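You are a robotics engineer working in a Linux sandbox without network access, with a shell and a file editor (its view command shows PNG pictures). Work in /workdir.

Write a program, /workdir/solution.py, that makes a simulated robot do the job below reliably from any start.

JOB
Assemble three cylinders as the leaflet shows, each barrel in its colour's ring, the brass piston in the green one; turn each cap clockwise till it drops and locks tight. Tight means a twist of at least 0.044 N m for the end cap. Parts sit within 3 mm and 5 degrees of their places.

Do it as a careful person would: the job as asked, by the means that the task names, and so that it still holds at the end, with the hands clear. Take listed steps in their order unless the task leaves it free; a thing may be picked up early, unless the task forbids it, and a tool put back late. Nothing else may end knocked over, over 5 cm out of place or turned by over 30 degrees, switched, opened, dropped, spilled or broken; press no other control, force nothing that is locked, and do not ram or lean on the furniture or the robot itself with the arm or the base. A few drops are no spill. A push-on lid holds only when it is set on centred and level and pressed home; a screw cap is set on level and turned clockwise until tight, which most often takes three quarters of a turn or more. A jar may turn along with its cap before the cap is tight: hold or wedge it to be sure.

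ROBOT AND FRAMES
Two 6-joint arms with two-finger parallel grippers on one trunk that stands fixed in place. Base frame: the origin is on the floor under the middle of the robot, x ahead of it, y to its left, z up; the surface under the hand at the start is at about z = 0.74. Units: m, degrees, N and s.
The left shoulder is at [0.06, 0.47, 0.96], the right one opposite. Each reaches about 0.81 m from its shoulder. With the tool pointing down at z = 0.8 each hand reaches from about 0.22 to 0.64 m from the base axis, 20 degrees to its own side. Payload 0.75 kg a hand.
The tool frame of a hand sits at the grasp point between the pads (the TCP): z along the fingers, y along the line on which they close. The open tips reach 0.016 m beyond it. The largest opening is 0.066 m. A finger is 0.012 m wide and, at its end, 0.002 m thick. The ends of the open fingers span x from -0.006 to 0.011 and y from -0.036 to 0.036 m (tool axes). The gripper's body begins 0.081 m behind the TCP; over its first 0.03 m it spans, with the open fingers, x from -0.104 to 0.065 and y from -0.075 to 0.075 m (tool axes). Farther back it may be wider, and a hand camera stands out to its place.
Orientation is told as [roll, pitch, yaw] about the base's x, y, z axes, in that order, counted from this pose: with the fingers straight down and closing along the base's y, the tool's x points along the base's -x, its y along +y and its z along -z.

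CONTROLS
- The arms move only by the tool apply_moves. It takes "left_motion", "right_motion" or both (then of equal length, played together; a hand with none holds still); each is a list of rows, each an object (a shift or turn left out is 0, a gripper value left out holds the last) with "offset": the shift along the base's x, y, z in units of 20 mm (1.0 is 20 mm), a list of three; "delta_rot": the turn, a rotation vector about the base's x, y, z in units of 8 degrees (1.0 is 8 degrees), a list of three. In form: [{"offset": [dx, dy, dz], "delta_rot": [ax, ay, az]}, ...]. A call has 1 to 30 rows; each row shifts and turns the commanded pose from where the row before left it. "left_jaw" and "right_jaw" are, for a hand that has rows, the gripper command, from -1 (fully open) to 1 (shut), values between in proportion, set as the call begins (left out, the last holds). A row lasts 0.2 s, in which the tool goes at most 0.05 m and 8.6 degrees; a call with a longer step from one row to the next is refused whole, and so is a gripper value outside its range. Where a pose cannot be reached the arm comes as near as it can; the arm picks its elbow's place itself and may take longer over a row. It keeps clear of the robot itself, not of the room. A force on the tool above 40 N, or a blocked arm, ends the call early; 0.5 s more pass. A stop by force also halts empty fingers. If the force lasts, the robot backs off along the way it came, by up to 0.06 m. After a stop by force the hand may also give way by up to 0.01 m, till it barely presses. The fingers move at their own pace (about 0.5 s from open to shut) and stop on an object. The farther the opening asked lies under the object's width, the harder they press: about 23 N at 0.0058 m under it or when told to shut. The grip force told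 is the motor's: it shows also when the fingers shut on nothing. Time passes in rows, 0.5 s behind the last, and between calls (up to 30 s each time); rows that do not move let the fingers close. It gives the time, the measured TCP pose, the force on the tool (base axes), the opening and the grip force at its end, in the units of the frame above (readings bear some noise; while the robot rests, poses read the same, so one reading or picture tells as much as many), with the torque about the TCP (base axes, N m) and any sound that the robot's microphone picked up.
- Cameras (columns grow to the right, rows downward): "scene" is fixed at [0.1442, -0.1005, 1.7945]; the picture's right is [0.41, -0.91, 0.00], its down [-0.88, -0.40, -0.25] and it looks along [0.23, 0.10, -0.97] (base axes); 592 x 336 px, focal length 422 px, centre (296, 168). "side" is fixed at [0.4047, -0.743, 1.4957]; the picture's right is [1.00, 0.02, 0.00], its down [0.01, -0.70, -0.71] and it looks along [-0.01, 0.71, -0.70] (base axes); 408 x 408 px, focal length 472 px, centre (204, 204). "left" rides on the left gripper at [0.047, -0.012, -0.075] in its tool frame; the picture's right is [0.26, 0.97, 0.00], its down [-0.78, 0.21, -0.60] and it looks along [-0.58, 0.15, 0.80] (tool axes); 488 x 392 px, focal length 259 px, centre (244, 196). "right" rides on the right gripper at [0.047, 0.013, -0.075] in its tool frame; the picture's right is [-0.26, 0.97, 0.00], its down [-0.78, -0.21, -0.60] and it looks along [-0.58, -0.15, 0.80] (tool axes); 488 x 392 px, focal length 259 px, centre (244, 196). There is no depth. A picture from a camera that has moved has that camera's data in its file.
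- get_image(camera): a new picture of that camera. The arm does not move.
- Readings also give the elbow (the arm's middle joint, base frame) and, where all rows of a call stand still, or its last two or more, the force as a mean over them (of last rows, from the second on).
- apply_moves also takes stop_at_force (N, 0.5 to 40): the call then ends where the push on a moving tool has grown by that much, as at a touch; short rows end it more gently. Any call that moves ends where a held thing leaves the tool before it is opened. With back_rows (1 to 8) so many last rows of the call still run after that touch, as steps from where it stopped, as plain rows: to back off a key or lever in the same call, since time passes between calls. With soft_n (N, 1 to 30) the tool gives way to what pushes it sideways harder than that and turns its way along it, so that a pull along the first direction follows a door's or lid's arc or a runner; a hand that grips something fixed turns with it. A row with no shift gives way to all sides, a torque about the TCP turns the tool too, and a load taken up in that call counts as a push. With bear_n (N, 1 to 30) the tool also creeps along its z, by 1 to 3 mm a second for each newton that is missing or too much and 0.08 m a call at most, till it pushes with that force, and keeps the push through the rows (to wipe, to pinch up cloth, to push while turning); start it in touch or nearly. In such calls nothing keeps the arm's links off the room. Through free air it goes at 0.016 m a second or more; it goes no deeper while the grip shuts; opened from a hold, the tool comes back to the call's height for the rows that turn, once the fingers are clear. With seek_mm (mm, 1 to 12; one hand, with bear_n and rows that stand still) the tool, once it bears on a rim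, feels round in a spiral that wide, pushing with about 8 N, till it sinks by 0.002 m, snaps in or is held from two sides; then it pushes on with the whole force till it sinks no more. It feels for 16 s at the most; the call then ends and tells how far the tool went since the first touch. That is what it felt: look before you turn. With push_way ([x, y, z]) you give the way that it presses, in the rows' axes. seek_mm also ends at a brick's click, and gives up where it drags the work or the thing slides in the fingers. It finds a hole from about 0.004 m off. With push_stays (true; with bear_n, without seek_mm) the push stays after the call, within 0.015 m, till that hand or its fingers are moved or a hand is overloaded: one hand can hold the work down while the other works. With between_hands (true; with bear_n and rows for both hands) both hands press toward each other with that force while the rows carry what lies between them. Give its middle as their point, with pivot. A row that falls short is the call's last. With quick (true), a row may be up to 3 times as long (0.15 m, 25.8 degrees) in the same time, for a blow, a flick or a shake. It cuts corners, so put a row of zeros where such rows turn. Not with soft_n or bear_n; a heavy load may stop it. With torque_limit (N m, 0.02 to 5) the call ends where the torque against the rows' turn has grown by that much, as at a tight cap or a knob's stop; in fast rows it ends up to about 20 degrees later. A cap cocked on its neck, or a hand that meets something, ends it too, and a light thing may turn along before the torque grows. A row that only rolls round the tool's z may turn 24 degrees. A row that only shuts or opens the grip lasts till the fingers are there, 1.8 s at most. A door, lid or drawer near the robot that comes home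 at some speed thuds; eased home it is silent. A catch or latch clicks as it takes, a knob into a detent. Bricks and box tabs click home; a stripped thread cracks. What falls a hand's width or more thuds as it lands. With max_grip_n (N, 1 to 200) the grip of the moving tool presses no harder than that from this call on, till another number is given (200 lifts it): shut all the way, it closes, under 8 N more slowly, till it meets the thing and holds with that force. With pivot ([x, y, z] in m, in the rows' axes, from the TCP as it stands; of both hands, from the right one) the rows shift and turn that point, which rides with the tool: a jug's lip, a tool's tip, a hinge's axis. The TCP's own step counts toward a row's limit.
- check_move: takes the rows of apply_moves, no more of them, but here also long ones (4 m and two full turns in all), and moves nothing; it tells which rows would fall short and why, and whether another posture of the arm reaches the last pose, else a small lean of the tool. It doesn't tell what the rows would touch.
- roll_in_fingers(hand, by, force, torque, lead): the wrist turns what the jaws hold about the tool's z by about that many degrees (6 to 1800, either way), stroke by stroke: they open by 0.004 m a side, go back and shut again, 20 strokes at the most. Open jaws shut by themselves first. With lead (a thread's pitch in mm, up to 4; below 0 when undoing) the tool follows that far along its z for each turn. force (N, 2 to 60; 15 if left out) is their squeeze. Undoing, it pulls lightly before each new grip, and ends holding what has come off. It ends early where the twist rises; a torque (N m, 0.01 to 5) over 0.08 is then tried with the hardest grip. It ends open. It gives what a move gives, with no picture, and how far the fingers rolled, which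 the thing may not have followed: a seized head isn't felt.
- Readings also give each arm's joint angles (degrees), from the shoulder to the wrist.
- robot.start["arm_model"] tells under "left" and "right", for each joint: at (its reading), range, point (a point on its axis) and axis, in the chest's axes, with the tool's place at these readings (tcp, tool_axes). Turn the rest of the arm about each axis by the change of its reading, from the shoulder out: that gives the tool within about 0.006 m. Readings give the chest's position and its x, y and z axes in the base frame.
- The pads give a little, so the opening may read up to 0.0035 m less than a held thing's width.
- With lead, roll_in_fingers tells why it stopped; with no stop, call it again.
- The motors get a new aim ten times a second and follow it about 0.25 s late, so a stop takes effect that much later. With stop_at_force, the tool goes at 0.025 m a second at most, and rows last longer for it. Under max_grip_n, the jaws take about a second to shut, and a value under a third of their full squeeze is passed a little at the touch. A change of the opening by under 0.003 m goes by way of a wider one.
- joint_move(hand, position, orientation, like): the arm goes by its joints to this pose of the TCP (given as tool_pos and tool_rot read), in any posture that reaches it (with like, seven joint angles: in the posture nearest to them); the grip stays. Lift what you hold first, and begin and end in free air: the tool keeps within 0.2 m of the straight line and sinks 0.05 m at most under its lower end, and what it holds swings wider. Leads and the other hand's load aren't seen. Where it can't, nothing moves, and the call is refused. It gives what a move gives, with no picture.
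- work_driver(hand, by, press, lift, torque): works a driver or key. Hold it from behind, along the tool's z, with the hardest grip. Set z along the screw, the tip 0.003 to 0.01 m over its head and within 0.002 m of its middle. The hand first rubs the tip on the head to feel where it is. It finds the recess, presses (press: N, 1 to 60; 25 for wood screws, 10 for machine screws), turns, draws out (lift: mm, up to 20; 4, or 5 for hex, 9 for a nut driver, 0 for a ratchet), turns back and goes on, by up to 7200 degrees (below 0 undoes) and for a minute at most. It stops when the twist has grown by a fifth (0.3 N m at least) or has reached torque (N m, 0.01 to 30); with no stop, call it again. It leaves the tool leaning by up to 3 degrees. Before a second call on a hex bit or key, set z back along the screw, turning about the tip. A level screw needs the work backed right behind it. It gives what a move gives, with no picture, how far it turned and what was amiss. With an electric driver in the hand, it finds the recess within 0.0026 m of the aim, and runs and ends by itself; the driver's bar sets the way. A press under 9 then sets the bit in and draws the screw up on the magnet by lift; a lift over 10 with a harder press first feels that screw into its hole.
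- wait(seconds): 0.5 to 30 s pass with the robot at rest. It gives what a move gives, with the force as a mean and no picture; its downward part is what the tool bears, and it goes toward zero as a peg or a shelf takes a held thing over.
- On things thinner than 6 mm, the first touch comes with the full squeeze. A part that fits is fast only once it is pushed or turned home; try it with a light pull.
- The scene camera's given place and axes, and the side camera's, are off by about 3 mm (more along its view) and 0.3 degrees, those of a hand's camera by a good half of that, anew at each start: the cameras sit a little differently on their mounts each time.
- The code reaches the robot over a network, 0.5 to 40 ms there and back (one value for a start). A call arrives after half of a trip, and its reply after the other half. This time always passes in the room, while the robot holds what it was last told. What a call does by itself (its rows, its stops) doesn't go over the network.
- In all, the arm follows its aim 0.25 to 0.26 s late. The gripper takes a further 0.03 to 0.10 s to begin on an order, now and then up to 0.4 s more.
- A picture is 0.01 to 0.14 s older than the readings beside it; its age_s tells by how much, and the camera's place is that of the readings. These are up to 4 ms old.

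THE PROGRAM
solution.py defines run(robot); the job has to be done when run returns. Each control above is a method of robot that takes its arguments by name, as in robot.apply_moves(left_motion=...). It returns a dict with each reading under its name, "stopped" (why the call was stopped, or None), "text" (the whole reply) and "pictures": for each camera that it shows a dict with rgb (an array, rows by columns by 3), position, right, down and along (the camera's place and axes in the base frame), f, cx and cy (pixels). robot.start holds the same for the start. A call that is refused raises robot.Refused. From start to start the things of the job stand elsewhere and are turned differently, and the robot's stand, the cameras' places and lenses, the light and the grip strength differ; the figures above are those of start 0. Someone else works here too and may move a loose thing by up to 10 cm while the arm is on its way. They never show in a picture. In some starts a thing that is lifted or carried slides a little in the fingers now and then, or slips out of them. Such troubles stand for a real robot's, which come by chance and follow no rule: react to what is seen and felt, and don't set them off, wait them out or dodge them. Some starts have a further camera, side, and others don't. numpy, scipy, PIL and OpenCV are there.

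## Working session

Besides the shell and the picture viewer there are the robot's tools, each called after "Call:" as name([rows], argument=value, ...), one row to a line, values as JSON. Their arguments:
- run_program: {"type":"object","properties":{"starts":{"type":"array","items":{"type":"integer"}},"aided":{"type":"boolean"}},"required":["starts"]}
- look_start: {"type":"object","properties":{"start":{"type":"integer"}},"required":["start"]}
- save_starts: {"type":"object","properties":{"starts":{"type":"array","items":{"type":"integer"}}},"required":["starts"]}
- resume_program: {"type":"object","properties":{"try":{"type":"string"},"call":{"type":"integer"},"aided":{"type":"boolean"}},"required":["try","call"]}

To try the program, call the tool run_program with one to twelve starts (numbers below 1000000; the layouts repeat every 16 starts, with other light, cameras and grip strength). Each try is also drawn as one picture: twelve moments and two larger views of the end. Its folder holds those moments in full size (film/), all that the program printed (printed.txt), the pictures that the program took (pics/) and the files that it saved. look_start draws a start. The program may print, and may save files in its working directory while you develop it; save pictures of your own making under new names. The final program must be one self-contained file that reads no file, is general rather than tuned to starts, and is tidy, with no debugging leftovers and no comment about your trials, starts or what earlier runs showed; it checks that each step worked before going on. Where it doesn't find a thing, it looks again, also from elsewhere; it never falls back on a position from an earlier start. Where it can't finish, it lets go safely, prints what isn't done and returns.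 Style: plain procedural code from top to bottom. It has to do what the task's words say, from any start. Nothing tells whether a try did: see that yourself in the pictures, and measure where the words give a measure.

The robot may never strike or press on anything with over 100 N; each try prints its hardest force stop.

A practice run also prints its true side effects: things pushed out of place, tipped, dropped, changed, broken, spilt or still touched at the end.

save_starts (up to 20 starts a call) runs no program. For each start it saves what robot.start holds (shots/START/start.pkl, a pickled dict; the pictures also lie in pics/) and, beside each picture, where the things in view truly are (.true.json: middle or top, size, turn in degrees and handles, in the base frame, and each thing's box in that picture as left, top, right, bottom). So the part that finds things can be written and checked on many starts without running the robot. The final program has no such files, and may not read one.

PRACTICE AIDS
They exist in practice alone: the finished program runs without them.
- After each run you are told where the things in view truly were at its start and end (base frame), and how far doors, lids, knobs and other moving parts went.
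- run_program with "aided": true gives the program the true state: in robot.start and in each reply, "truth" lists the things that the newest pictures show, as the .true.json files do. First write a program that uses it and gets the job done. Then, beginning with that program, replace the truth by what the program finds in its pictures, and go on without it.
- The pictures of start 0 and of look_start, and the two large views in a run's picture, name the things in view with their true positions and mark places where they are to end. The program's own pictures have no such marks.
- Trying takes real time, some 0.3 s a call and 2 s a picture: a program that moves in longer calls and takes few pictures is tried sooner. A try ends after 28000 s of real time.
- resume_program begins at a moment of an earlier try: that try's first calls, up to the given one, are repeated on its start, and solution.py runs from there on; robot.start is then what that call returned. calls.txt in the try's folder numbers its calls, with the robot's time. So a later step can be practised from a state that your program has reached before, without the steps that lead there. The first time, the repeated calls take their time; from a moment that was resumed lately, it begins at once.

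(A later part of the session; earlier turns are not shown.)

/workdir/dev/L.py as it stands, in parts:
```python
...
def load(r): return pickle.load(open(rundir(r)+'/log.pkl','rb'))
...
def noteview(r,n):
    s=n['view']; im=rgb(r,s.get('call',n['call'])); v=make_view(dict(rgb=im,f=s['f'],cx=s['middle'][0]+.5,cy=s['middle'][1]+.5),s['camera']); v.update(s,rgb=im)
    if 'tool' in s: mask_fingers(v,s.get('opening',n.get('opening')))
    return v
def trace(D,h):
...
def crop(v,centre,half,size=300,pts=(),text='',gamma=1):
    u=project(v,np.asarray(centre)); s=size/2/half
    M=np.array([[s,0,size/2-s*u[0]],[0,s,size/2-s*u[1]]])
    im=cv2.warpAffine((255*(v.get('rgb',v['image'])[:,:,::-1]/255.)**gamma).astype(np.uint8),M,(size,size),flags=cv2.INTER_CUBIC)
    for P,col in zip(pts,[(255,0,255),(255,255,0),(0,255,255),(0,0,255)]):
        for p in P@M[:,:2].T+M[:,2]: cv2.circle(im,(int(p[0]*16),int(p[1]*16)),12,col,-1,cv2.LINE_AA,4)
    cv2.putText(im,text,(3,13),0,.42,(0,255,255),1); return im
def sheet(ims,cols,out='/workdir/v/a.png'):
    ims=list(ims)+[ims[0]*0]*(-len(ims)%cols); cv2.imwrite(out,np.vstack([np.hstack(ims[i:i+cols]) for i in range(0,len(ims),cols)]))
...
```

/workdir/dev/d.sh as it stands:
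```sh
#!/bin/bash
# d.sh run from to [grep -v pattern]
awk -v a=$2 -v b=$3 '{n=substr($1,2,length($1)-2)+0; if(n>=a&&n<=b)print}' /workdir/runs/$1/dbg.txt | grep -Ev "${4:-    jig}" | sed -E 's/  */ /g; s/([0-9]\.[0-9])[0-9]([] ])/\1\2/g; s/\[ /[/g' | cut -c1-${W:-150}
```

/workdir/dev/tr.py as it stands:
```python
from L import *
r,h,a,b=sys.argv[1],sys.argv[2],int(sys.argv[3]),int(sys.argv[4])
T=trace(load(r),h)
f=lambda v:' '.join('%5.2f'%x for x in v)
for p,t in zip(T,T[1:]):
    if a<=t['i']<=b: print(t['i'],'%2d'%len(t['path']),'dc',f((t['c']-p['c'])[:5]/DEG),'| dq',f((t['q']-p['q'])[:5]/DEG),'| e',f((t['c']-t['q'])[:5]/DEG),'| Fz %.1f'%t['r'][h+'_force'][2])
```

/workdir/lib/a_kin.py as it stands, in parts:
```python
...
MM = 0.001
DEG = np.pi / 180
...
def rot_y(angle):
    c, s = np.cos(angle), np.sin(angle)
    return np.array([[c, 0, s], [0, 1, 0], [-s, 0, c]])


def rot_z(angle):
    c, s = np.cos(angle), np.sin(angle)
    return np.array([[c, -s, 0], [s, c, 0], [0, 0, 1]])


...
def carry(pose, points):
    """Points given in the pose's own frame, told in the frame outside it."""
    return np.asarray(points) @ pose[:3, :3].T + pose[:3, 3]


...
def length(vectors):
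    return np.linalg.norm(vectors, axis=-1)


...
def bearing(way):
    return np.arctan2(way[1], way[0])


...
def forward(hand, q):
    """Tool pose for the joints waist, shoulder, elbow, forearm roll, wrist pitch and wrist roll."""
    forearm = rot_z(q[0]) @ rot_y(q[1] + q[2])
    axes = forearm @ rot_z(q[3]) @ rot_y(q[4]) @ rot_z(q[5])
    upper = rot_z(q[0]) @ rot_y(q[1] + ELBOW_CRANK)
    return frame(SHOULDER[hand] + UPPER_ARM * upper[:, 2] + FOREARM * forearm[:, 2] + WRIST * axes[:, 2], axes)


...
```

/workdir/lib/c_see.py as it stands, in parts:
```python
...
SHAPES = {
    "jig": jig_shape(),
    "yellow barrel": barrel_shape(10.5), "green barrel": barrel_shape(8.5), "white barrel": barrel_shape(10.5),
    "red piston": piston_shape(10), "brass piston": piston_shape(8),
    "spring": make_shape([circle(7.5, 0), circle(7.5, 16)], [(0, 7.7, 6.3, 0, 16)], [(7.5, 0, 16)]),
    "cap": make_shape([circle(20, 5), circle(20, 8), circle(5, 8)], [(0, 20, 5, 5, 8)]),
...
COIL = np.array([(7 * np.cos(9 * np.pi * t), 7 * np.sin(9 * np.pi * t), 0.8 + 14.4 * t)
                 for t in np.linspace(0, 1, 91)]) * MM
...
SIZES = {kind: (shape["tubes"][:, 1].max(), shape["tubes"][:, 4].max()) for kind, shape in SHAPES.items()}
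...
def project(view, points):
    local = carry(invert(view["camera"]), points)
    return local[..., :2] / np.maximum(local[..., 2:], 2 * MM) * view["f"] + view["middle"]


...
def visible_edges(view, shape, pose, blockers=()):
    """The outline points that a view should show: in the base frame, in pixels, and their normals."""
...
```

Call:
run_program(starts=[0,5,2], aided=true)

```text
start 0: the program ran to its end; ended at 1842 s after 2148 calls; force stops 0; side effects: none; picture: runs/028_start0/film.png
truly, at the start (base frame, m): wide-bore barrel middle [0.414, 0.263, 0.752], turned 66.0 degrees; large piston middle [0.331, -0.089, 0.751], turned -131.0 degrees; coil spring middle [0.522, -0.215, 0.748], turned 28.0 degrees; narrow-bore barrel middle [0.373, 0.155, 0.752], turned 6.0 degrees; small piston middle [0.389, -0.115, 0.751], turned -68.0 degrees; coil spring middle [0.65, -0.359, 0.748], turned 99.0 degrees; wide-bore barrel middle [0.388, 0.06, 0.752], turned 67.0 degrees; large piston middle [0.544, -0.128, 0.751], turned 85.0 degrees; coil spring middle [0.563, -0.186, 0.748], turned -47.0 degrees; end cap middle [0.398, -0.223, 0.764], turned -102.0 degrees; end cap middle [0.386, -0.28, 0.764], turned -67.0 degrees; end cap middle [0.374, -0.337, 0.764], turned -32.0 degrees; red tape gun middle [0.459, 0.419, 0.769], turned 10.0 degrees; cap stand middle [0.386, -0.28, 0.752], turned -102.0 degrees
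truly, at the end (base frame, m): wide-bore barrel middle [0.414, 0.263, 0.752], turned 66.0 degrees; large piston middle [0.331, -0.089, 0.751], turned -131.0 degrees; coil spring middle [0.522, -0.215, 0.748], turned 28.0 degrees; narrow-bore barrel middle [0.47, -0.08, 0.766], turned 24.0 degrees; small piston middle [0.47, -0.079, 0.767], turned 62.0 degrees; coil spring middle [0.65, -0.359, 0.748], turned 99.0 degrees; wide-bore barrel middle [0.388, 0.06, 0.752], turned 67.0 degrees; large piston middle [0.544, -0.128, 0.751], turned 85.0 degrees; coil spring middle [0.471, -0.08, 0.769], turned 175.0 degrees; end cap middle [0.47, -0.08, 0.779], turned 149.0 degrees; end cap middle [0.385, -0.281, 0.764], turned -67.0 degrees; end cap middle [0.374, -0.337, 0.764], turned -32.0 degrees; red tape gun middle [0.459, 0.419, 0.769], turned 10.0 degrees; black lead middle [0.378, -0.575, 0.743]; cap stand middle [0.385, -0.281, 0.752], turned -102.0 degrees; small parts tray middle [0.52, -0.325, 0.744], turned -90.0 degrees
truly, parts that move: brown carton right wall turns from 90 (shut) to 0 (open) degrees: 2 at the start, 2 to 2 on the way, 2 at the end; brown carton back bottom flap turns from 90 (shut) to 0 (open) degrees: 0 at the start, 0 to 0 on the way, 0 at the end; brown carton back wall turns from 90 (shut) to 0 (open) degrees: 178 at the start, 178 to 178 on the way, 178 at the end; brown carton right bottom flap turns from 90 (shut) to 0 (open) degrees: -0 at the start, -0 to -0 on the way, -0 at the end
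calls 2148 real 1178 cpu 36

start 5: the program ran to its end; ended at 1731 s after 1840 calls; force stops 1, the hardest at 40 N; side effects: w spring yellow is still touched; w spring green is still touched; picture: runs/028_start5/film.png
truly, at the start (base frame, m): wide-bore barrel middle [0.343, 0.224, 0.752], turned -179.0 degrees; large piston middle [0.312, 0.042, 0.751], turned -76.0 degrees; coil spring middle [0.258, 0.035, 0.748], turned -170.0 degrees; narrow-bore barrel middle [0.268, -0.063, 0.752], turned 143.0 degrees; small piston middle [0.349, -0.025, 0.751], turned 125.0 degrees; coil spring middle [0.247, -0.256, 0.748], turned 125.0 degrees; wide-bore barrel middle [0.288, 0.156, 0.752], turned 125.0 degrees; large piston middle [0.467, 0.199, 0.751], turned -134.0 degrees; coil spring middle [0.296, -0.28, 0.748], turned -106.0 degrees; end cap middle [0.377, -0.173, 0.764], turned -101.0 degrees; end cap middle [0.366, -0.23, 0.764], turned -66.0 degrees; end cap middle [0.355, -0.287, 0.764], turned -31.0 degrees; cap stand middle [0.366, -0.23, 0.752], turned -101.0 degrees; small parts tray middle [0.47, -0.225, 0.744], turned -90.0 degrees
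truly, at the end (base frame, m): wide-bore barrel middle [0.343, 0.224, 0.752], turned -179.0 degrees; large piston middle [0.312, 0.042, 0.751], turned -76.0 degrees; coil spring middle [0.204, 0.952, 1.233], turned -10.0 degrees; narrow-bore barrel middle [0.42, 0.02, 0.766], turned -111.0 degrees; small piston middle [0.42, 0.02, 0.767], turned 110.0 degrees; coil spring middle [0.042, -0.1, 0.148], turned -152.0 degrees; wide-bore barrel middle [0.288, 0.156, 0.752], turned 125.0 degrees; large piston middle [0.467, 0.199, 0.751], turned -134.0 degrees; coil spring middle [0.296, -0.28, 0.748], turned -106.0 degrees; end cap middle [0.377, -0.173, 0.764], turned -101.0 degrees; end cap middle [0.366, -0.23, 0.764], turned -66.0 degrees; end cap middle [0.355, -0.287, 0.764], turned -31.0 degrees; cap stand middle [0.366, -0.23, 0.752], turned -101.0 degrees; black lead middle [0.328, -0.475, 0.743]; black plug middle [0.455, -0.451, 0.746], turned -90.0 degrees; small parts tray middle [0.47, -0.225, 0.744], turned -90.0 degrees
truly, parts that move: brown carton right wall turns from 90 (shut) to 0 (open) degrees: 2 at the start, 2 to 2 on the way, 2 at the end; brown carton back wall turns from 90 (shut) to 0 (open) degrees: 178 at the start, 178 to 178 on the way, 178 at the end; brown carton back bottom flap turns from 90 (shut) to 0 (open) degrees: 0 at the start, 0 to 0 on the way, 0 at the end
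Stopped: stopped in row 13 (left hand): the arm was blocked; the commanded pose is now the measured one
Not done: the spring for the green ring
Not done: the cap for the green ring
calls 1840 real 1073 cpu 52

start 2: the program ran to its end; ended at 1827 s after 1924 calls; force stops 2, the hardest at 48 N; side effects: w barrel green on the floor; picture: runs/028_start2/film.png
truly, at the start (base frame, m): wide-bore barrel middle [0.375, 0.156, 0.752], turned 2.0 degrees; large piston middle [0.595, -0.12, 0.751], turned -62.0 degrees; narrow-bore barrel middle [0.383, -0.021, 0.752], turned 120.0 degrees; small piston middle [0.563, -0.043, 0.751], turned 163.0 degrees; coil spring middle [0.645, -0.236, 0.748], turned 140.0 degrees; wide-bore barrel middle [0.536, 0.131, 0.752], turned 111.0 degrees; large piston middle [0.591, 0.092, 0.751], turned -151.0 degrees; coil spring middle [0.325, -0.093, 0.748], turned 35.0 degrees; end cap middle [0.43, -0.177, 0.764], turned -96.0 degrees; end cap middle [0.424, -0.235, 0.764], turned -61.0 degrees; end cap middle [0.419, -0.293, 0.764], turned -26.0 degrees; cap stand middle [0.424, -0.235, 0.752], turned -96.0 degrees; small parts tray middle [0.52, -0.225, 0.744], turned -90.0 degrees
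truly, at the end (base frame, m): wide-bore barrel middle [0.375, 0.156, 0.752], turned 2.0 degrees; large piston middle [0.595, -0.12, 0.751], turned -62.0 degrees; coil spring middle [0.59, -0.005, 0.748], turned 91.0 degrees; narrow-bore barrel middle [-0.994, -1.987, 0.02], turned 148.0 degrees; small piston middle [0.455, -0.032, 0.765], turned -149.0 degrees; coil spring middle [0.414, -0.137, 0.748], turned 120.0 degrees; wide-bore barrel middle [0.536, 0.131, 0.752], turned 111.0 degrees; large piston middle [0.591, 0.092, 0.751], turned -151.0 degrees; coil spring middle [0.385, -0.168, 0.748], turned -42.0 degrees; end cap middle [0.421, -0.182, 0.762], turned -102.0 degrees; end cap middle [0.424, -0.249, 0.764], turned -60.0 degrees; end cap middle [0.417, -0.306, 0.764], turned -26.0 degrees; cap stand middle [0.423, -0.249, 0.752], turned -96.0 degrees; small parts tray middle [0.52, -0.225, 0.744], turned -90.0 degrees; red tape gun middle [0.459, 0.519, 0.769], turned 10.0 degrees; black plug middle [0.505, -0.451, 0.746], turned -90.0 degrees
truly, parts that move: brown carton right wall turns from 90 (shut) to 0 (open) degrees: 2 at the start, 2 to 2 on the way, 2 at the end; brown carton back bottom flap turns from 90 (shut) to 0 (open) degrees: 0 at the start, 0 to 0 on the way, 0 at the end
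Stopped: the spring for the green ring could not be fitted
Not done: the spring for the green ring
Not done: the cap for the green ring
calls 1924 real 1112 cpu 73
```

```bash
cd /workdir/dev && cat > pk.py <<'E'
from L import *
for r in sys.argv[1:]:
    N=load(r)['notes']; by={}
    for a,n in zip(N,N[1:]):
        if n['tag']=='peck':
            t=a['trail'].copy(); t[:,2]-=n['depth']; k=np.argmin(abs(t[:,2]-.3)) if n['ok'] else np.argmax(t[:,2]<t[:,2].min()+.8)
            by.setdefault((n['sort'],n['cant']),[]).append((n['ok'],np.array(n['aside'][:2])+t[k,:2],t[-1,2],len(t),t[t[:,2]>1.5,:2]))
    for k,v in by.items():
        F=np.vstack([x[4] for x in v])
        print(r[-3:],k,'%d/%d'%(sum(x[0] for x in v),len(v)),'steps %.0f'%np.mean([x[3] for x in v]),'air',F.mean(0),F.std(0),'maxok %.1f'%max([length(x[1]) for x in v if x[0]] or [0]),'fails',' '.join('(%.1f,%.1f|%.1f)'%(*x[1],x[2]) for x in v if not x[0]))
E
python3 pk.py 028_start0 028_start5 028_start2; for s in 5 2; do grep -nE "STOPPED|TROUBLE|STEP|SOUND" ../runs/028_start$s/dbg.txt | cut -c1-150 | head -12; done
```

```text
rt0 ('barrel', 0) 12/12 steps 14 air [-0.02  0.07] [0.9  0.52] maxok 2.7 fails 
rt0 ('barrel', 5) 12/13 steps 16 air [0.03 0.01] [0.79 0.68] maxok 1.6 fails (0.1,0.3|-2.9)
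rt0 ('piston', 0) 7/12 steps 12 air [-0.12  0.11] [0.98 0.48] maxok 2.0 fails (-1.9,0.6|-1.8) (-1.6,0.1|-1.7) (0.4,0.0|-1.8) (-1.5,-0.8|-1.9) (0.3,-0.0|-2.0)
rt0 ('piston', 12) 13/13 steps 11 air [ 0.09 -0.08] [1.   0.57] maxok 1.9 fails 
rt0 ('spring', 0) 7/12 steps 13 air [ 0.24 -0.11] [0.87 0.48] maxok 3.3 fails (0.9,-1.2|-0.6) (1.0,-0.1|3.5) (-0.6,-1.4|-0.6) (0.6,-0.6|1.8) (0.2,1.0|1.8)
rt0 ('spring', 7) 11/13 steps 14 air [ 0.2 -0. ] [0.67 0.44] maxok 2.2 fails (1.4,1.1|1.9) (0.9,-0.0|2.2)
rt0 ('cap', 0) 1/13 steps 14 air [-0.37 -0.22] [1.31 0.39] maxok 0.8 fails (-1.1,0.6|0.1) (-0.0,0.6|-0.2) (-0.5,0.5|-1.8) (-1.2,-0.7|-1.9) (-2.3,1.1|0.5) (-0.4,1.3|0.3) (0.1,-0.2|0.4) (-0.2,-1.1|-1.3) (0.9,1.3|0.2) (-0.2,0.8|0.4) (1.2,-0.4|0.7) (-0.4,-0.4|-1.8)
rt0 ('cap', 4) 0/12 steps 17 air [ 0.1  -0.26] [0.81 0.71] maxok 0.0 fails (-2.7,0.4|-1.3) (-1.8,-1.2|4.0) (-0.1,-0.6|5.0) (-3.0,-0.6|-2.1) (-0.1,1.6|0.4) (-3.6,-1.0|-1.4) (-0.7,0.2|-1.3) (1.4,-0.3|0.4) (1.3,0.5|0.3) (-0.2,-0.5|-0.0) (-2.4,-0.5|-1.5) (0.5,0.3|0.4)
rt5 ('barrel', 0) 11/12 steps 12 air [-0.03  0.05] [1.19 0.42] maxok 2.1 fails (-0.8,-0.4|-3.8)
rt5 ('barrel', 5) 12/13 steps 12 air [0.28 0.08] [1.07 0.44] maxok 2.6 fails (-1.2,-0.4|-2.5)
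rt5 ('piston', 0) 12/12 steps 12 air [0.03 0.06] [0.81 0.52] maxok 3.4 fails 
rt5 ('piston', 12) 13/13 steps 14 air [0.08 0.1 ] [0.88 0.58] maxok 2.0 fails 
rt5 ('spring', 0) 12/12 steps 7 air [-0.51  0.06] [0.72 0.44] maxok 2.8 fails 
rt5 ('spring', 7) 10/15 steps 19 air [-566.32   45.13] [172.69  33.15] maxok 4.0 fails (-0.3,-0.3|-4.2) (-2.9,-1.3|-4.1) (-130.9,9.0|747.4) (-589.4,78.3|793.5) (-636.9,-57.2|788.1)
rt2 ('barrel', 0) 12/12 steps 13 air [-0.02  0.02] [0.87 0.49] maxok 2.2 fails 
rt2 ('barrel', 5) 12/13 steps 17 air [ 0.06 -0.03] [0.93 0.51] maxok 1.9 fails (0.5,0.3|-2.1)
rt2 ('piston', 0) 6/12 steps 17 air [0.1  0.05] [1.1  0.54] maxok 1.6 fails (-1.8,-0.5|-2.6) (0.2,-0.3|-2.6) (-1.3,-1.0|-2.6) (1.0,-0.2|-2.6) (-1.2,-0.1|-3.0) (0.7,-1.1|-2.5)
rt2 ('piston', 12) 12/13 steps 17 air [ 0.09 -0.04] [0.78 0.67] maxok 2.9 fails (0.1,-0.7|-4.4)
rt2 ('spring', 0) 2/8 steps 38 air [-356.27   -0.72] [237.76  22.17] maxok 1.2 fails (-522.8,1.6|203.7) (-463.5,135.6|240.8) (5.6,-1.0|56.6) (11.4,-3.1|51.7) (5.9,48.0|162.3) (-185.2,-53.9|118.7)
19:[40] STEP green barrel green
85:[511] STEP brass piston green
151:[988] STEP spring green
165:[1015] STOPPED stopped in row 9 (right hand): the force on the tool passed its limit at 40 N (the readings are from after the stop); the commanded
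166:[1016] TROUBLE stopped in row 9 (right hand): the force on the tool passed its limit at 40 N (the readings are from after the stop); the commanded
170:[1046] STEP spring green
173:[1048] TROUBLE the spring is not where it was
174:[1051] STEP spring green
178:[1053] TROUBLE the spring is not where it was
179:[1056] STEP spring green
182:[1059] TROUBLE the spring is not where it was
183:[1061] STEP spring green
19:[40] STEP green barrel green
88:[587] STEP brass piston green
155:[1194] STEP spring green
158:[1196] TROUBLE the spring is not where it was
159:[1198] STEP spring green
163:[1200] TROUBLE the spring is not where it was
164:[1202] STEP spring green
199:[1871] STOPPED stopped in row 10 (right hand): the force on the tool passed its limit at 48 N (the readings are from after the stop); the commande
200:[1872] TROUBLE stopped in row 10 (right hand): the force on the tool passed its limit at 48 N (the readings are from after the stop); the commande
205:[1897] STEP spring green
208:[1899] TROUBLE the spring is not where it was
209:[1901] STEP spring green
```

```bash
cd /workdir/dev && ./d.sh 028_start5 988 1046 | cut -c1-130; python3 tr.py 028_start0 right 640 668; python3 - <<'E'
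from L import *
T=trace(load('028_start5'),'right')
for t in T:
    if 1005<=t['i']<=1018: print(t['i'],len(t['path']),t['q']/DEG,t['r']['right_force'],t['r']['right_grip_width'],t['r']['right_tool_pos'],[ (x['centre']) for x in t['r']['truth'] if 'spring' in x['name']])
E
```

```text
[988] SEATED brass piston green 0.4 [-0.5 0.9 -0. ] T<piston 419,21,767 y110 t0>
[988] STEP spring green
[988] plan spring [251.7 -257.8 739.7] right tilt -27.0 yaw 50.0 cost 0.0 True
[991] examine spring 0.9 [-3.7 -1.9 -0.3 ] lean 0.9 T<spring 247,-256,748 y125 t0>
[993] examine spring 0.8 [-0.4 -0.3 0. ] lean 1.4 T<spring 247,-256,748 y125 t0>
[997] at grip [-0.3 -0.3 -0.7 -0.2 -0.2 -0.6]
[998] closed 14.80
[1000] held 0.9 [0.9 0.1 -0.7 74.4 -3.8 -143.1] lean 0.9 T<spring 245,-258,778 y126 t1>
[1003] held 0.4 [0.1 -0.9 1.1 -59.7 5.2 128.0] lean 4.9 T<spring 420,19,805 y-111 t0>
[1003] axis 0.6 [-0.6 -0.4 0.1]
[1005] held 0.4 [-0.7 1.2 -1.0 59.4 -5.7 -127.9] lean 2.9 T<spring 422,26,800 y-51 t2>
[1005] axis 0.7 [-0.2 0.4 0.2]
[1007] held 0.4 [-0.9 1.0 -0.7 59.5 -5.5 -128.0] lean 2.7 T<spring 422,26,800 y-51 t2>
[1015] STOPPED stopped in row 9 (right hand): the force on the tool passed its limit at 40 N (the readings are from after the stop
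[1016] TROUBLE stopped in row 9 (right hand): the force on the tool passed its limit at 40 N (the readings are from after the stop
[1016] set down [320. -104. 740.]
[1020] held 0.9 [-0.5 0.7 -0.8 -45.0 -0.3 100.2] lean 47.4 T<spring 196,-24,1043 y118 t47>
[1040] unsettled [139.0 -64.1 -271.3 -15.2 23.0 120.1 ]
[1046] STEP spring green
[1046] plan spring [320. -104. 740.] right tilt -27.0 yaw 60.0 cost 0.0 True
640  1 dc -0.01  0.03 -0.06 -0.12  0.10 | dq  0.01  0.06 -0.11 -0.07  0.13 | e  0.00 -0.02 -0.36 -0.47  0.12 | Fz 6.1
641  6 dc -0.00 -2.70 -0.78  0.32  1.17 | dq -0.03 -0.47 -0.08 -0.23  1.08 | e  0.03 -2.25 -1.06  0.08  0.21 | Fz -1.6
642  3 dc  0.23 -0.19  0.66 -0.72 -0.41 | dq  0.02 -0.54  0.34 -0.60 -0.34 | e  0.24 -1.89 -0.74 -0.04  0.14 | Fz -1.1
644  1 dc -0.23  1.86 -1.38  0.28  0.68 | dq  0.01  0.31 -0.83  0.02  0.42 | e -0.00 -0.35 -1.29  0.22  0.40 | Fz 1.0
645  1 dc  0.01  0.54 -0.91  0.24  0.46 | dq -0.04  0.78 -1.44  0.01  1.12 | e  0.04 -0.59 -0.77  0.46 -0.26 | Fz -0.1
646  1 dc -0.03 -0.56  0.26  0.24 -0.18 | dq  0.02  0.02 -0.02  0.32 -0.43 | e -0.02 -1.17 -0.49  0.38 -0.01 | Fz 0.5
647  1 dc  0.02  0.57 -0.03  0.05  0.07 | dq -0.01  0.08 -0.03  0.05  0.08 | e  0.01 -0.69 -0.49  0.37 -0.03 | Fz 1.1
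648  1 dc -0.00  0.13  0.01  0.02 -0.04 | dq -0.02  0.28 -0.16  0.02  0.44 | e  0.02 -0.84 -0.31  0.38 -0.50 | Fz 0.3
649  1 dc -0.03  0.23 -0.19  0.07 -0.31 | dq  0.03  0.06 -0.01 -0.01 -0.61 | e -0.04 -0.66 -0.49  0.45 -0.20 | Fz 1.1
650  1 dc  0.03  0.14  0.00  0.03  0.08 | dq -0.01  0.12 -0.05  0.29 -0.03 | e  0.01 -0.64 -0.44  0.20 -0.09 | Fz 0.7
651  1 dc -0.02  0.11 -0.01 -0.12  0.06 | dq  0.01  0.09  0.01  0.03  0.00 | e -0.02 -0.62 -0.46  0.05 -0.03 | Fz 0.3
652  1 dc  0.02  0.13 -0.01 -0.18  0.00 | dq -0.01  0.01  0.05 -0.32 -0.25 | e  0.02 -0.50 -0.52  0.19  0.22 | Fz 0.9
653  1 dc -0.02  0.14  0.03  0.08  0.10 | dq  0.00  0.02  0.02  0.16  0.08 | e -0.01 -0.38 -0.50  0.12  0.24 | Fz 1.6
654  1 dc  0.01  0.15 -0.00 -0.05  0.11 | dq -0.02  0.27  0.01  0.04  0.01 | e  0.02 -0.50 -0.51  0.02  0.33 | Fz 0.5
655  1 dc -0.02  0.14  0.01 -0.01 -0.14 | dq  0.01  0.12 -0.13  0.00  0.36 | e -0.00 -0.48 -0.37  0.01 -0.16 | Fz 3.1
656  1 dc -0.00  0.13 -0.09 -0.03 -0.26 | dq  0.01  0.09 -0.16 -0.01  0.04 | e -0.01 -0.44 -0.30 -0.01 -0.46 | Fz 5.1
657  1 dc  0.01  0.14 -0.19 -0.06 -0.15 | dq  0.01  0.08  0.10 -0.09 -0.90 | e -0.02 -0.38 -0.58  0.02  0.29 | Fz 0.1
658  1 dc  0.01  0.15  0.07  0.03  0.19 | dq  0.00  0.33  0.04  0.02  0.35 | e -0.01 -0.55 -0.55  0.03  0.13 | Fz 1.6
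659  8 dc  0.00 -2.62 -0.71 -0.21  1.70 | dq  0.00 -0.59 -0.72 -0.30  1.91 | e -0.01 -2.58 -0.55  0.12 -0.09 | Fz -1.9
660  3 dc  0.47 -0.25  1.07 -0.40 -1.13 | dq  0.09 -0.53  0.56 -0.08 -1.14 | e  0.37 -2.31 -0.03 -0.20 -0.07 | Fz -2.5
662  1 dc -0.67 -0.52  1.01  0.50 -0.64 | dq -0.02 -0.27  0.60  0.02 -0.15 | e -0.28 -2.56  0.38  0.28 -0.57 | Fz -1.7
663  1 dc  0.27  1.95 -0.88 -0.04 -0.10 | dq -0.00  0.08 -0.03 -0.01 -0.28 | e -0.01 -0.69 -0.47  0.24 -0.40 | Fz 0.7
664  1 dc  0.00  0.16 -0.07 -0.03  0.05 | dq  0.01  0.11 -0.01  0.08 -0.33 | e -0.01 -0.63 -0.53  0.13 -0.02 | Fz 1.1
665  1 dc  0.01  0.13  0.05 -0.10  0.15 | dq -0.01  0.02  0.01  0.04 -0.09 | e  0.01 -0.52 -0.49 -0.01  0.21 | Fz 1.1
666  1 dc -0.01  0.13  0.02 -0.09  0.22 | dq -0.01  0.13  0.12 -0.15  0.20 | e  0.01 -0.52 -0.59  0.04  0.22 | Fz 0.9
667  1 dc -0.01  0.15  0.10  0.06 -0.14 | dq -0.00  0.22 -0.01 -0.02  0.16 | e  0.00 -0.59 -0.48  0.12 -0.08 | Fz 2.2
668  1 dc -0.01  0.13  0.02  0.09 -0.34 | dq  0.03  0.01 -0.03  0.17 -0.44 | e -0.04 -0.47 -0.44  0.05  0.02 | Fz 1.3
1006 3 [  54.24   44.38   72.52   -1.08   37.23 -173.99] [-0.1, 1.0, -0.7] 0.0148 [0.4166, 0.0213, 0.8174] [[0.258, 0.035, 0.748], [0.422, 0.026, 0.8], [0.296, -0.28, 0.748]]
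1008 30 [  54.25   44.39   72.5    -0.97   36.62 -173.99] [1.3, 3.7, -1.2] 0.0148 [0.4175, 0.0231, 0.8183] [[0.258, 0.035, 0.748], [0.423, 0.028, 0.801], [0.296, -0.28, 0.748]]
1009 17 [  54.39   43.62   74.93   -1.77   33.13 -173.97] [2.7, 5.4, -2.4] 0.0148 [0.417, 0.0226, 0.817] [[0.258, 0.035, 0.748], [0.423, 0.027, 0.8], [0.296, -0.28, 0.748]]
1010 30 [  54.67   37.72   93.57  -29.39    1.09 -158.99] [2.1, 3.3, -2.8] 0.0148 [0.4108, 0.0216, 0.8287] [[0.258, 0.035, 0.748], [0.418, 0.031, 0.815], [0.296, -0.28, 0.748]]
1011 16 [  54.67   37.71   93.56  -29.61    1.14 -158.91] [2.4, 3.3, -1.8] 0.0148 [0.4108, 0.0216, 0.8288] [[0.258, 0.035, 0.748], [0.418, 0.031, 0.815], [0.296, -0.28, 0.748]]
1012 30 [  54.66   37.69   93.57  -29.61    1.14 -158.91] [2.1, 3.1, -2.8] 0.0148 [0.4109, 0.0215, 0.8289] [[0.258, 0.035, 0.748], [0.418, 0.031, 0.815], [0.296, -0.28, 0.748]]
1013 30 [  54.65   37.65   93.53  -30.      1.1  -158.3 ] [1.3, 2.9, -2.6] 0.0148 [0.4112, 0.0218, 0.8297] [[0.258, 0.035, 0.748], [0.418, 0.031, 0.815], [0.296, -0.28, 0.748]]
1014 30 [  48.19   34.69  113.37  -32.12  -67.87 -174.46] [1.3, 0.3, 0.8] 0.0148 [0.3541, 0.0064, 0.9372] [[0.258, 0.035, 0.748], [0.356, 0.024, 0.936], [0.296, -0.28, 0.748]]
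1015 30 [  38.12   58.49   95.35  -31.07  -90.53 -118.18] [-0.9, -0.7, 1.9] 0.0148 [0.4463, -0.0359, 0.8738] [[0.258, 0.035, 0.748], [0.45, -0.019, 0.878], [0.296, -0.28, 0.748]]
1016 1 [  38.11   58.49   95.35  -31.1   -90.54 -118.16] [-1.1, -0.6, 0.0] 0.0148 [0.4462, -0.0359, 0.8738] [[0.258, 0.035, 0.748], [0.45, -0.019, 0.878], [0.296, -0.28, 0.748]]
1017 30 [  52.27   27.1    69.33 -124.38  -99.1  -169.67] [-1.9, -2.5, -2.0] 0.0148 [0.2029, -0.0193, 1.0592] [[0.258, 0.035, 0.748], [0.191, -0.014, 1.047], [0.296, -0.28, 0.748]]
1018 30 [  53.71   27.57   64.06 -132.31 -103.48 -174.41] [-4.2, -4.8, -1.1] 0.0148 [0.2054, -0.0293, 1.0605] [[0.258, 0.035, 0.748], [0.195, -0.026, 1.046], [0.296, -0.28, 0.748]]
```

```bash
cd /workdir/dev && cat > t23.py <<'E'
from L import *
F=rot_y(np.pi)
TT=trace(load('028_start0'),'right'); I=[i for i in range(2,len(TT)) if len(TT[i]['path'])==1 and len(TT[i-1]['path'])==1 and abs(TT[i]['r']['right_force'][2])<1.7]
T=[TT[i] for i in I]; print(len(T))
E=np.array([t['q']-t['c'] for t in T])/DEG; E-=np.array([np.median(E[max(0,i-30):i+30],0) for i in range(len(E))]); print(E.std(0)); print(np.corrcoef(E.T))
Rc=Rotation.from_matrix([forward('right',t['c'])[:3,:3] for t in T])
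reps={'eul':(Rc*Rotation.from_matrix(F)).as_euler('xyz'),'EUL':(Rc*Rotation.from_matrix(F)).as_euler('XYZ'),'quat':Rc.as_quat(canonical=True),'rv':Rc.as_rotvec(),'rvF':(Rc*Rotation.from_matrix(F)).as_rotvec(),'mat':Rc.as_matrix().reshape(-1,9),'q':np.array([t['c'] for t in T])}
fs=np.arange(30,1200,.5); res=[]
for k,X in reps.items():
    for j in range(X.shape[1]):
        W=np.exp(2j*np.pi*fs[:,None]*X[:,j]); p=0
        for a in range(0,len(T)-99,100): p=p+(abs(W[:,a:a+100]@(E[a:a+100,3:5]/E[:,3:5].std(0)))**2).mean(1)/100
        p/=len(T)//100; res.append((p.max(),k,j,1/fs[p.argmax()]))
for r in sorted(res)[::-1][:6]: print(r)
# regress on the latest command changes
D=np.array([np.r_[TT[i]['c']-TT[i-1]['c'],TT[i-1]['q']-TT[i-1]['c']] for i in I])/DEG; D-=np.array([np.median(D[max(0,i-30):i+30],0)*np.r_[np.zeros(6),np.ones(6)] for i in range(len(D))])
for j in (3,4,5):
    x=np.linalg.lstsq(D,E[:,j],rcond=None)[0]; print(j,x,np.std(E[:,j]-D@x))
E
python3 t23.py
```

```text
623
[0.04 0.3  0.13 0.18 0.19 0.43]
[[ 1.   -0.04 -0.28 -0.09  0.05 -0.01]
 [-0.04  1.   -0.26 -0.03  0.22  0.03]
 [-0.28 -0.26  1.    0.09 -0.38 -0.09]
 [-0.09 -0.03  0.09  1.   -0.21 -0.37]
 [ 0.05  0.22 -0.38 -0.21  1.    0.11]
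 [-0.01  0.03 -0.09 -0.37  0.11  1.  ]]
(np.float64(2.7569074907505495), 'mat', 6, np.float64(0.0010683760683760685))
(np.float64(2.7187491159367245), 'eul', 0, np.float64(0.003395585738539898))
(np.float64(2.586736418278076), 'EUL', 2, np.float64(0.0009546539379474941))
(np.float64(2.507463254158503), 'mat', 2, np.float64(0.0012461059190031153))
(np.float64(2.4780349125929444), 'rvF', 2, np.float64(0.007017543859649123))
(np.float64(2.430391238751765), 'q', 0, np.float64(0.0011661807580174927))
3 [-0.02 -0.01 -0.01 -0.22  0.01  0.    0.03 -0.01 -0.04  0.13 -0.05 -0.02] 0.16569376708954953
4 [ 0.09 -0.08 -0.03 -0.02 -0.22 -0.   -0.15  0.03  0.03 -0.07  0.29 -0.01] 0.17198178499007394
5 [ 0.07 -0.06  0.04 -0.04  0.03 -0.15  0.09 -0.01 -0.03 -0.15 -0.02 -0.11] 0.24853944478000425
```

```bash
cd /workdir/dev && grep -E "PECK cap|lug err|gap err|twist|idle|LOCKED|pressed|  cap |stroke|SEATED" ../runs/028_start0/dbg.txt | sed -E 's/  */ /g; s/T<barrel/B/; s/T<cap/C/; s/PECK cap//' | cut -c1-175; grep -E "held" ../runs/028_start0/dbg.txt | tail -28 | head -6 | sed -E 's/  */ /g' | cut -c1-130
```

```text
[583] SEATED green barrel green 0.72 [-0.46 0.21 0.02] B 470,-80,766 y147 t0>
[1063] SEATED brass piston green 0.54 [-0.57 -0.7 -0.02] T<piston 470,-80,767 y-163 t0>
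[1553] SEATED spring green 0.50 [ 0.44 0.17 -0.3 ] T<spring 470,-79,769 y-48 t0>
[1553] gap error 1.45
[1555] lug error 4.00
[1590]  0 [ 0. -0. 0.] False [ 0.54 -0.55 0.08] B 470,-80,767 y157 t1> C 471,-79,782 y-35 t2>
[1612]  0 [-0.49 0.83 0. ] False [ 0.17 0.59 -0.22] B 470,-80,766 y156 t1> C 470,-78,782 y-37 t4>
[1628]  0 [-0.9 0.56 0. ] False [-0.44 -0.34 -1.82] B 470,-80,767 y156 t0> C 470,-80,780 y-36 t1>
[1645]  0 [-0. -0. 0.] False [ 0.51 -0.2 -1.89] B 471,-80,767 y158 t1> C 471,-80,780 y-35 t1>
[1675]  0 [-0.64 0.82 0. ] False [0.56 0.41 0.52] B 470,-80,766 y160 t0> C 468,-77,782 y-36 t3>
[1700]  0 [-0.26 1.14 0. ] False [0.73 0.91 0.26] B 470,-80,766 y161 t0> C 470,-78,782 y-35 t4>
[1714]  0 [0. 0. 0.] False [-0.13 -0.58 0.43] B 470,-80,766 y162 t0> C 470,-79,782 y-34 t4>
[1733]  0 [ 0.05 -0.46 0. ] False [ 0.47 -0.66 -1.29] B 470,-80,766 y162 t0> C 470,-80,779 y-34 t0>
[1758]  0 [-0.25 1.06 0. ] False [0.61 0.93 0.19] B 470,-80,766 y160 t0> C 470,-78,782 y-34 t4>
[1775]  0 [-0. 0. 0.] False [ 0.77 -0.18 0.4 ] B 470,-80,766 y161 t0> C 471,-79,782 y-34 t4>
[1793]  0 [ 0.62 -0.34 0. ] False [ 1.65 -0.48 0.65] B 470,-80,766 y160 t0> C 471,-77,782 y-36 t5>
[1807]  0 [ 0.34 -0.29 0. ] False [-0.32 -0.44 -1.83] B 470,-80,766 y159 t0> C 471,-80,779 y-34 t1>
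[1830]  4 [-0. 0. 0.] False [-1.35 0.42 -1.34] B 470,-80,767 y158 t2> C 469,-80,780 y-33 t2>
[1850]  4 [-1.16 -0.02 0. ] False [-0.51 -1.6 3.99] B 470,-79,773 y157 t6> C 470,-80,786 y-33 t6>
[1871]  4 [ 1.13 -0.51 0. ] False [ 2.04 -0.69 5.01] B 472,-77,774 y158 t4> C 471,-78,787 y-33 t4>
[1904]  4 [ 0. -0. 0.] False [-0.93 -0.01 -2.08] B 470,-80,767 y156 t1> C 470,-79,780 y-34 t1>
[1926]  4 [-0.7 0.97 0. ] False [0. 1.01 0.4 ] B 470,-80,767 y157 t1> C 469,-79,782 y-32 t5>
[1944]  4 [-1.16 -0.47 0. ] False [-0.97 -0.33 -1.37] B 470,-80,767 y156 t2> C 469,-80,780 y-32 t3>
[1967]  4 [ 0. -0. 0.] False [ 0.66 0.05 -1.33] B 470,-80,766 y156 t0> C 470,-79,780 y-32 t4>
[1991]  4 [0.84 0.25 0. ] False [1.61 0.34 0.45] B 470,-80,766 y157 t0> C 471,-78,782 y-30 t3>
[2012]  4 [0.73 0.31 0. ] False [1.73 0.32 0.32] B 470,-80,766 y157 t0> C 471,-78,782 y-32 t3>
[2031]  4 [-0. 0. 0.] False [ 0.94 0.36 -0.02] B 470,-80,766 y159 t0> C 470,-78,782 y-31 t4>
[2053]  4 [-1.14 -0.13 0. ] False [-0.27 -0.65 -1.46] B 470,-80,767 y157 t0> C 470,-80,780 y-32 t4>
[2073]  4 [-0.31 -0.06 0. ] False [0.67 0.06 0.41] B 470,-80,766 y157 t0> C 470,-79,782 y-30 t4>
[2091]  0 [-0. -0. 0.] True [-0.25 -0.6 -2.29] B 470,-80,766 y157 t0> C 470,-80,779 y-31 t0>
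[2096] SEATED cap green 0.81 [-0.07 0.43 0.24] C 470,-80,780 y-31 t0>
[2096] stroke 1 0.00 200.00 0.20
[2106] idle [0. 0.04 0.03 0.04 0.02 0.01 0.04 0.04 0.03]
[2108] cap 0.77 [0.44 0.21 1.73] C 470,-80,780 y-31 t0> B 470,-80,766 y158 t0>
[2113] pressed [-0.03 -0.17 0.48 0.01 0.07 -0.18] [-3.0, -1.6, 22.1]
[2122] twist [0.09 0.01 0.02 0.03 0.12 0.12 0.18 0.07 0.2 ] [-0.45 -0.38 -0.08 -0.12 0. 0.64] [-3.4, -4.0, 21.6]
[2126] cap 0.74 [0.51 0.31 1.12] C 470,-80,779 y-121 t0> B 470,-80,766 y113 t0>
[2135] pressed [ 0.62 -0.65 0.47 -0.14 -0.07 -0.15] [0.8, -0.6, 24.6]
[2144] twist [0.13 0.11 0.14 0.16 0.17 0.12 0.11 0.22 0.16] [-0.7 -0.84 0.69 -0.35 0.07 0.67] [-5.3, -6.2, 22.6]
[2147] LOCKED green C 470,-80,779 y149 t0> B 470,-80,766 y24 t0>
[1563] held 0.68 [ 0.15 -0.24 -0.13 0.94 -0.12 -0.16] lean 0.81 T<cap 397,-225,793 y-102 t2>
[1566] held 0.76 [ 0.02 -0.11 0.12 -0.01 -0.12 0. ] lean 0.46 T<cap 468,-82,803 y-37 t0>
[1568] held 0.80 [ 0.09 0. -0.25 0.02 0.08 -0. ] lean 1.04 T<cap 468,-83,788 y-37 t1>
[1570] held 0.78 [ 0.02 -0.04 -0.02 -0.01 -0.01 0. ] lean 0.90 T<cap 468,-82,788 y-37 t1>
[1593] held 0.76 [-0.32 0.02 0.14 -0.21 -2.49 0.05] lean 2.34 T<cap 468,-81,786 y-36 t2>
[1615] held 0.80 [-0.45 0.03 -0.05 -0.25 -4.29 0.03] lean 3.99 T<cap 468,-80,787 y-37 t4>
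```

```bash
cd /workdir/dev && python3 - <<'E'
from L import *
ims=[]
for r,sel in (('028_start0',[('piston',3),('spring',2),('spring',16),('cap',0),('cap',6),('cap',15)]),('028_start5',[('spring',2)]),('028_start2',[('spring',0)])):
    N=[n for n in load(r)['notes'] if n['tag']=='peck']
    for s,i in sel:
        n=[n for n in N if n['sort']==s][i]; v=noteview(r,n); F=n['fits']
        pts=[project(v,carry(p,COIL[::2])) if k=='spring' else visible_edges(v,SHAPES[k],p,[(SHAPES[j],q) for j,q in F if j!=k])[1][::3] for k,p in F]
        ims.append(crop(v,carry(F[0][1],(0,0,.025)),85,380,pts,f'{r[-1]} {s} {i}',gamma=.7))
sheet(ims,4)
E
```

```text
(no output)
```

View /workdir/v/a.png

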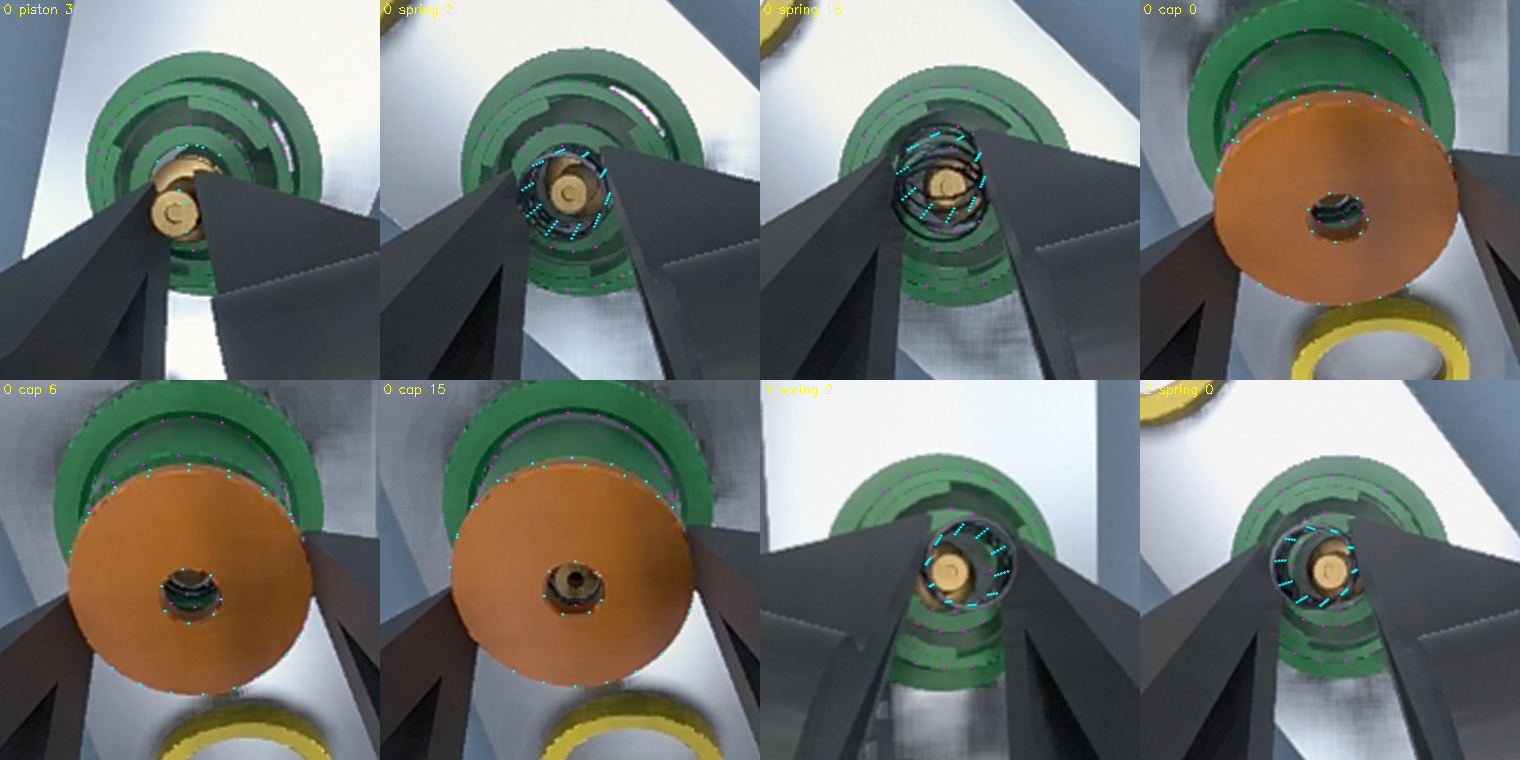

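```bash
cd /workdir/dev && cat > t24.py <<'E'
from L import *
NM={"green barrel":"narrow-bore barrel","brass piston":"small piston","spring":"coil spring","cap":"end cap"}
for r,ring in (('028_start0',(.47,-.08)),('028_start5',(.42,.02)),('028_start2',(.47,.02))):
    D=load(r); by={}
    for n in D['notes']:
        if n['tag']!='peck' or n['score']<.5: continue
        (_,A),(k,P)=n['fits']; tr=D['log'][n['view']['call']-1][2]['truth']
        near=lambda k,p:min((np.array(t['centre']) for t in tr if t['name']==NM[k]),key=lambda c:length(c-p),default=np.zeros(3))
        c=carry(P,(0,0,SIZES[k][1]/2)); a=carry(A,(0,0,.0125)); ta=np.r_[ring,.7665] if 'barrel' in k else np.r_[near('green barrel',a)[:2],.7665]
        e=(c-a)-(near(k,c)-ta); w=n['view']['camera'][:3,3]-c
        if length(e)<.008: by.setdefault((k,n['cant']),[]).append(np.r_[e@rot_z(bearing(w))/MM,np.arccos(w[2]/length(w))/DEG])
    for k,v in by.items(): print(r[-1],k,len(v),np.mean(v,0),np.std(v,0)[:3])
E
python3 t24.py
```

```text
0 ('green barrel', 0) 12 [-0.02  0.09 -0.1   9.5 ] [0.24 0.2  0.34]
0 ('green barrel', 5) 13 [-0.16  0.01  0.08 12.15] [0.36 0.26 0.35]
0 ('brass piston', 0) 12 [ 0.57  0.36 -1.22  9.81] [1.23 0.59 0.34]
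0 ('brass piston', 12) 13 [-0.17 -0.12 -1.66  2.81] [0.33 0.55 0.25]
0 ('spring', 0) 12 [ 0.35 -0.09  1.34  9.78] [0.33 0.48 1.37]
0 ('spring', 7) 13 [ 0.3   1.57 -1.08  6.94] [0.57 0.47 0.32]
0 ('cap', 0) 13 [ 1.02 -0.2   1.35 29.43] [0.57 0.81 0.38]
0 ('cap', 4) 10 [ 1.11 -0.22  1.25 31.98] [0.41 0.43 0.34]
5 ('green barrel', 0) 12 [ 0.16 -0.03  0.05 11.46] [0.26 0.32 0.29]
5 ('green barrel', 5) 13 [-0.    0.04  0.1  12.64] [0.32 0.3  0.37]
5 ('brass piston', 0) 2 [-1.37 -0.43 -6.85  7.18] [0.54 0.18 0.41]
5 ('spring', 0) 12 [-0.5   0.18 -3.67  8.28] [0.5  0.51 1.58]
5 ('spring', 7) 10 [-4.29 -0.01 -5.32 11.66] [0.57 0.27 0.99]
2 ('green barrel', 0) 12 [-0.3   0.25  0.26  8.36] [0.32 0.33 0.41]
2 ('green barrel', 5) 13 [0.09 0.3  0.38 8.14] [0.31 0.26 0.33]
2 ('brass piston', 0) 12 [-0.92 -0.   -1.88  8.13] [0.45 0.55 0.33]
2 ('brass piston', 12) 13 [ 0.29  0.99 -2.07 11.88] [0.42 0.38 0.23]
2 ('spring', 0) 7 [ 0.51 -0.05  1.39 18.87] [0.35 0.41 0.48]
```

```bash
cd /workdir/dev && ./d.sh 028_start5 511 600 '    jig|axis' | cut -c1-130;  ./d.sh 028_start0 583 640 '    jig|axis' | cut -c1-130; python3 - <<'E'
from L import *
ims=[]
for r in ('028_start0','028_start5','028_start2'):
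  for kind in ('brass piston','spring'):
    N=[n for n in load(r)['notes'] if n['tag']=='held' and n['fits'][0][0]==kind]
    for n in (N[0],N[2]):
        v=noteview(r,n); F=n['fits']
        pts=[project(v,carry(p,COIL[::2])) if k=='spring' else visible_edges(v,SHAPES[k],p)[1] for k,p in F]
        ims.append(crop(v,carry(F[0][1],(0,0,.01)),42,300,pts,f'{r[-1]} {n["call"]}',gamma=.7))
sheet(ims,4)
E
```

```text
[511] SEATED green barrel green 0.8 [0. -0.5 -0.4 ] T<barrel 420,19,766 y-108 t0>
[511] STEP brass piston green
[511] plan brass piston [351.6 -26.3 739.5] left tilt -20.0 yaw 100.0 cost 0.0 True
[514] examine brass piston 0.7 [-0.1 0.6 -1.0] lean 0.4 T<piston 349,-25,751 y125 t0>
[516] examine brass piston 0.7 [-2.0 0.2 -7.4] lean 1.6 T<piston 349,-25,751 y125 t0>
[522] at grip [-0.3 0.5 -0.2 0.0 0.2 0.2]
[523] closed 6.70
[525] held 0.5 [-0.6 1.3 0. -0.0 0.7 -0.0] lean 1.6 T<piston 347,-26,775 y116 t2>
[528] held 0.6 [0.0 0.0 0.0 0.1 0.2 0.0] lean 0.3 T<piston 424,16,821 y127 t2>
[530] held 0.5 [-0.0 0.0 -0.0 -0.0 -0.5 -0.0] lean 0.3 T<piston 424,15,809 y127 t2>
[532] held 0.6 [-0.0 -0.2 0.0 -0.1 -0.8 -0.0] lean 0.9 T<piston 422,16,804 y127 t2>
[544] PECK piston 0 [0. 0. 0.] True [-1.1 -0.6 -6.5] T<barrel 420,19,766 y-108 t0> T<piston 422,17,790 y127 t2>
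[547] held 0.8 [3.5 0.3 -0.1 0.4 1.6 0.1] lean 1.5 T<piston 422,17,803 y127 t3>
[560] PECK piston 0 [-0.7 0.7 0. ] True [-1.3 0.6 -7.2] T<barrel 420,19,766 y-108 t0> T<piston 421,20,788 y126 t2>
[563] held 0.5 [-3.6 -0.1 0.0 -0.4 -1.5 -0.1] lean 1.6 T<piston 421,18,803 y127 t1>
[577] PECK piston 0 [-0.7 -1. 0. ] True [-2.2 -1.5 -7.4] T<barrel 420,20,766 y-108 t0> T<piston 420,17,789 y126 t2>
[580] held 0.7 [0.1 -0.7 0.1 0.0 0.0 0.0] lean 0.2 T<piston 422,17,802 y127 t3>
[589] PECK piston 0 [0. 0. 0.] True [-2.4 -0.1 -7.1] T<barrel 420,20,766 y-108 t0> T<piston 420,19,790 y128 t2>
[592] held 0.6 [-0. 0.0 0.0 0.0 0.0 0.0] lean 0.1 T<piston 423,16,805 y127 t3>
[583] SEATED green barrel green 0.7 [-0.4 0.2 0.0] T<barrel 470,-80,766 y147 t0>
[583] STEP brass piston green
[583] plan brass piston [386.4 -114.0 739.6] right tilt -20.0 yaw 30.0 cost 0.0 True
[586] examine brass piston 0.7 [-1.1 0.7 -0.8] lean 0.6 T<piston 389,-115,751 y-68 t0>
[588] examine brass piston 0.6 [0.4 0.2 -1.5] lean 1.3 T<piston 389,-115,751 y-68 t0>
[596] at grip [0.3 0.2 1.2 -0.1 -0.2 0.7]
[597] closed 6.80
[599] held 0.7 [0.5 -0.7 0.0 -0.1 -0.0 -0.0] lean 0.6 T<piston 386,-117,773 y-69 t1>
[602] held 0.5 [0.5 0.0 -0.0 0.0 0.6 0.0] lean 0.8 T<piston 472,-78,815 y-159 t2>
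[604] held 0.7 [0.2 0.2 0.0 -0.3 0.5 -0.1] lean 0.4 T<piston 470,-80,798 y-159 t1>
[606] held 0.8 [-0.0 -0.1 0. 0.1 -0.1 0.0] lean 0.4 T<piston 470,-81,798 y-159 t2>
[623] PECK piston 0 [0. 0. 0.] True [0.4 -1.0 -6.9] T<barrel 470,-80,766 y147 t0> T<piston 471,-80,783 y-160 t2>
[626] held 0.6 [1.6 2.6 0.0 0.3 0.4 0.1] lean 0.7 T<piston 469,-82,795 y-159 t2>
[640] PECK piston 0 [-0.7 0.7 0. ] False [-0.1 1.0 -1.7] T<barrel 470,-80,766 y146 t0> T<piston 468,-82,788 y-159 t1>
```

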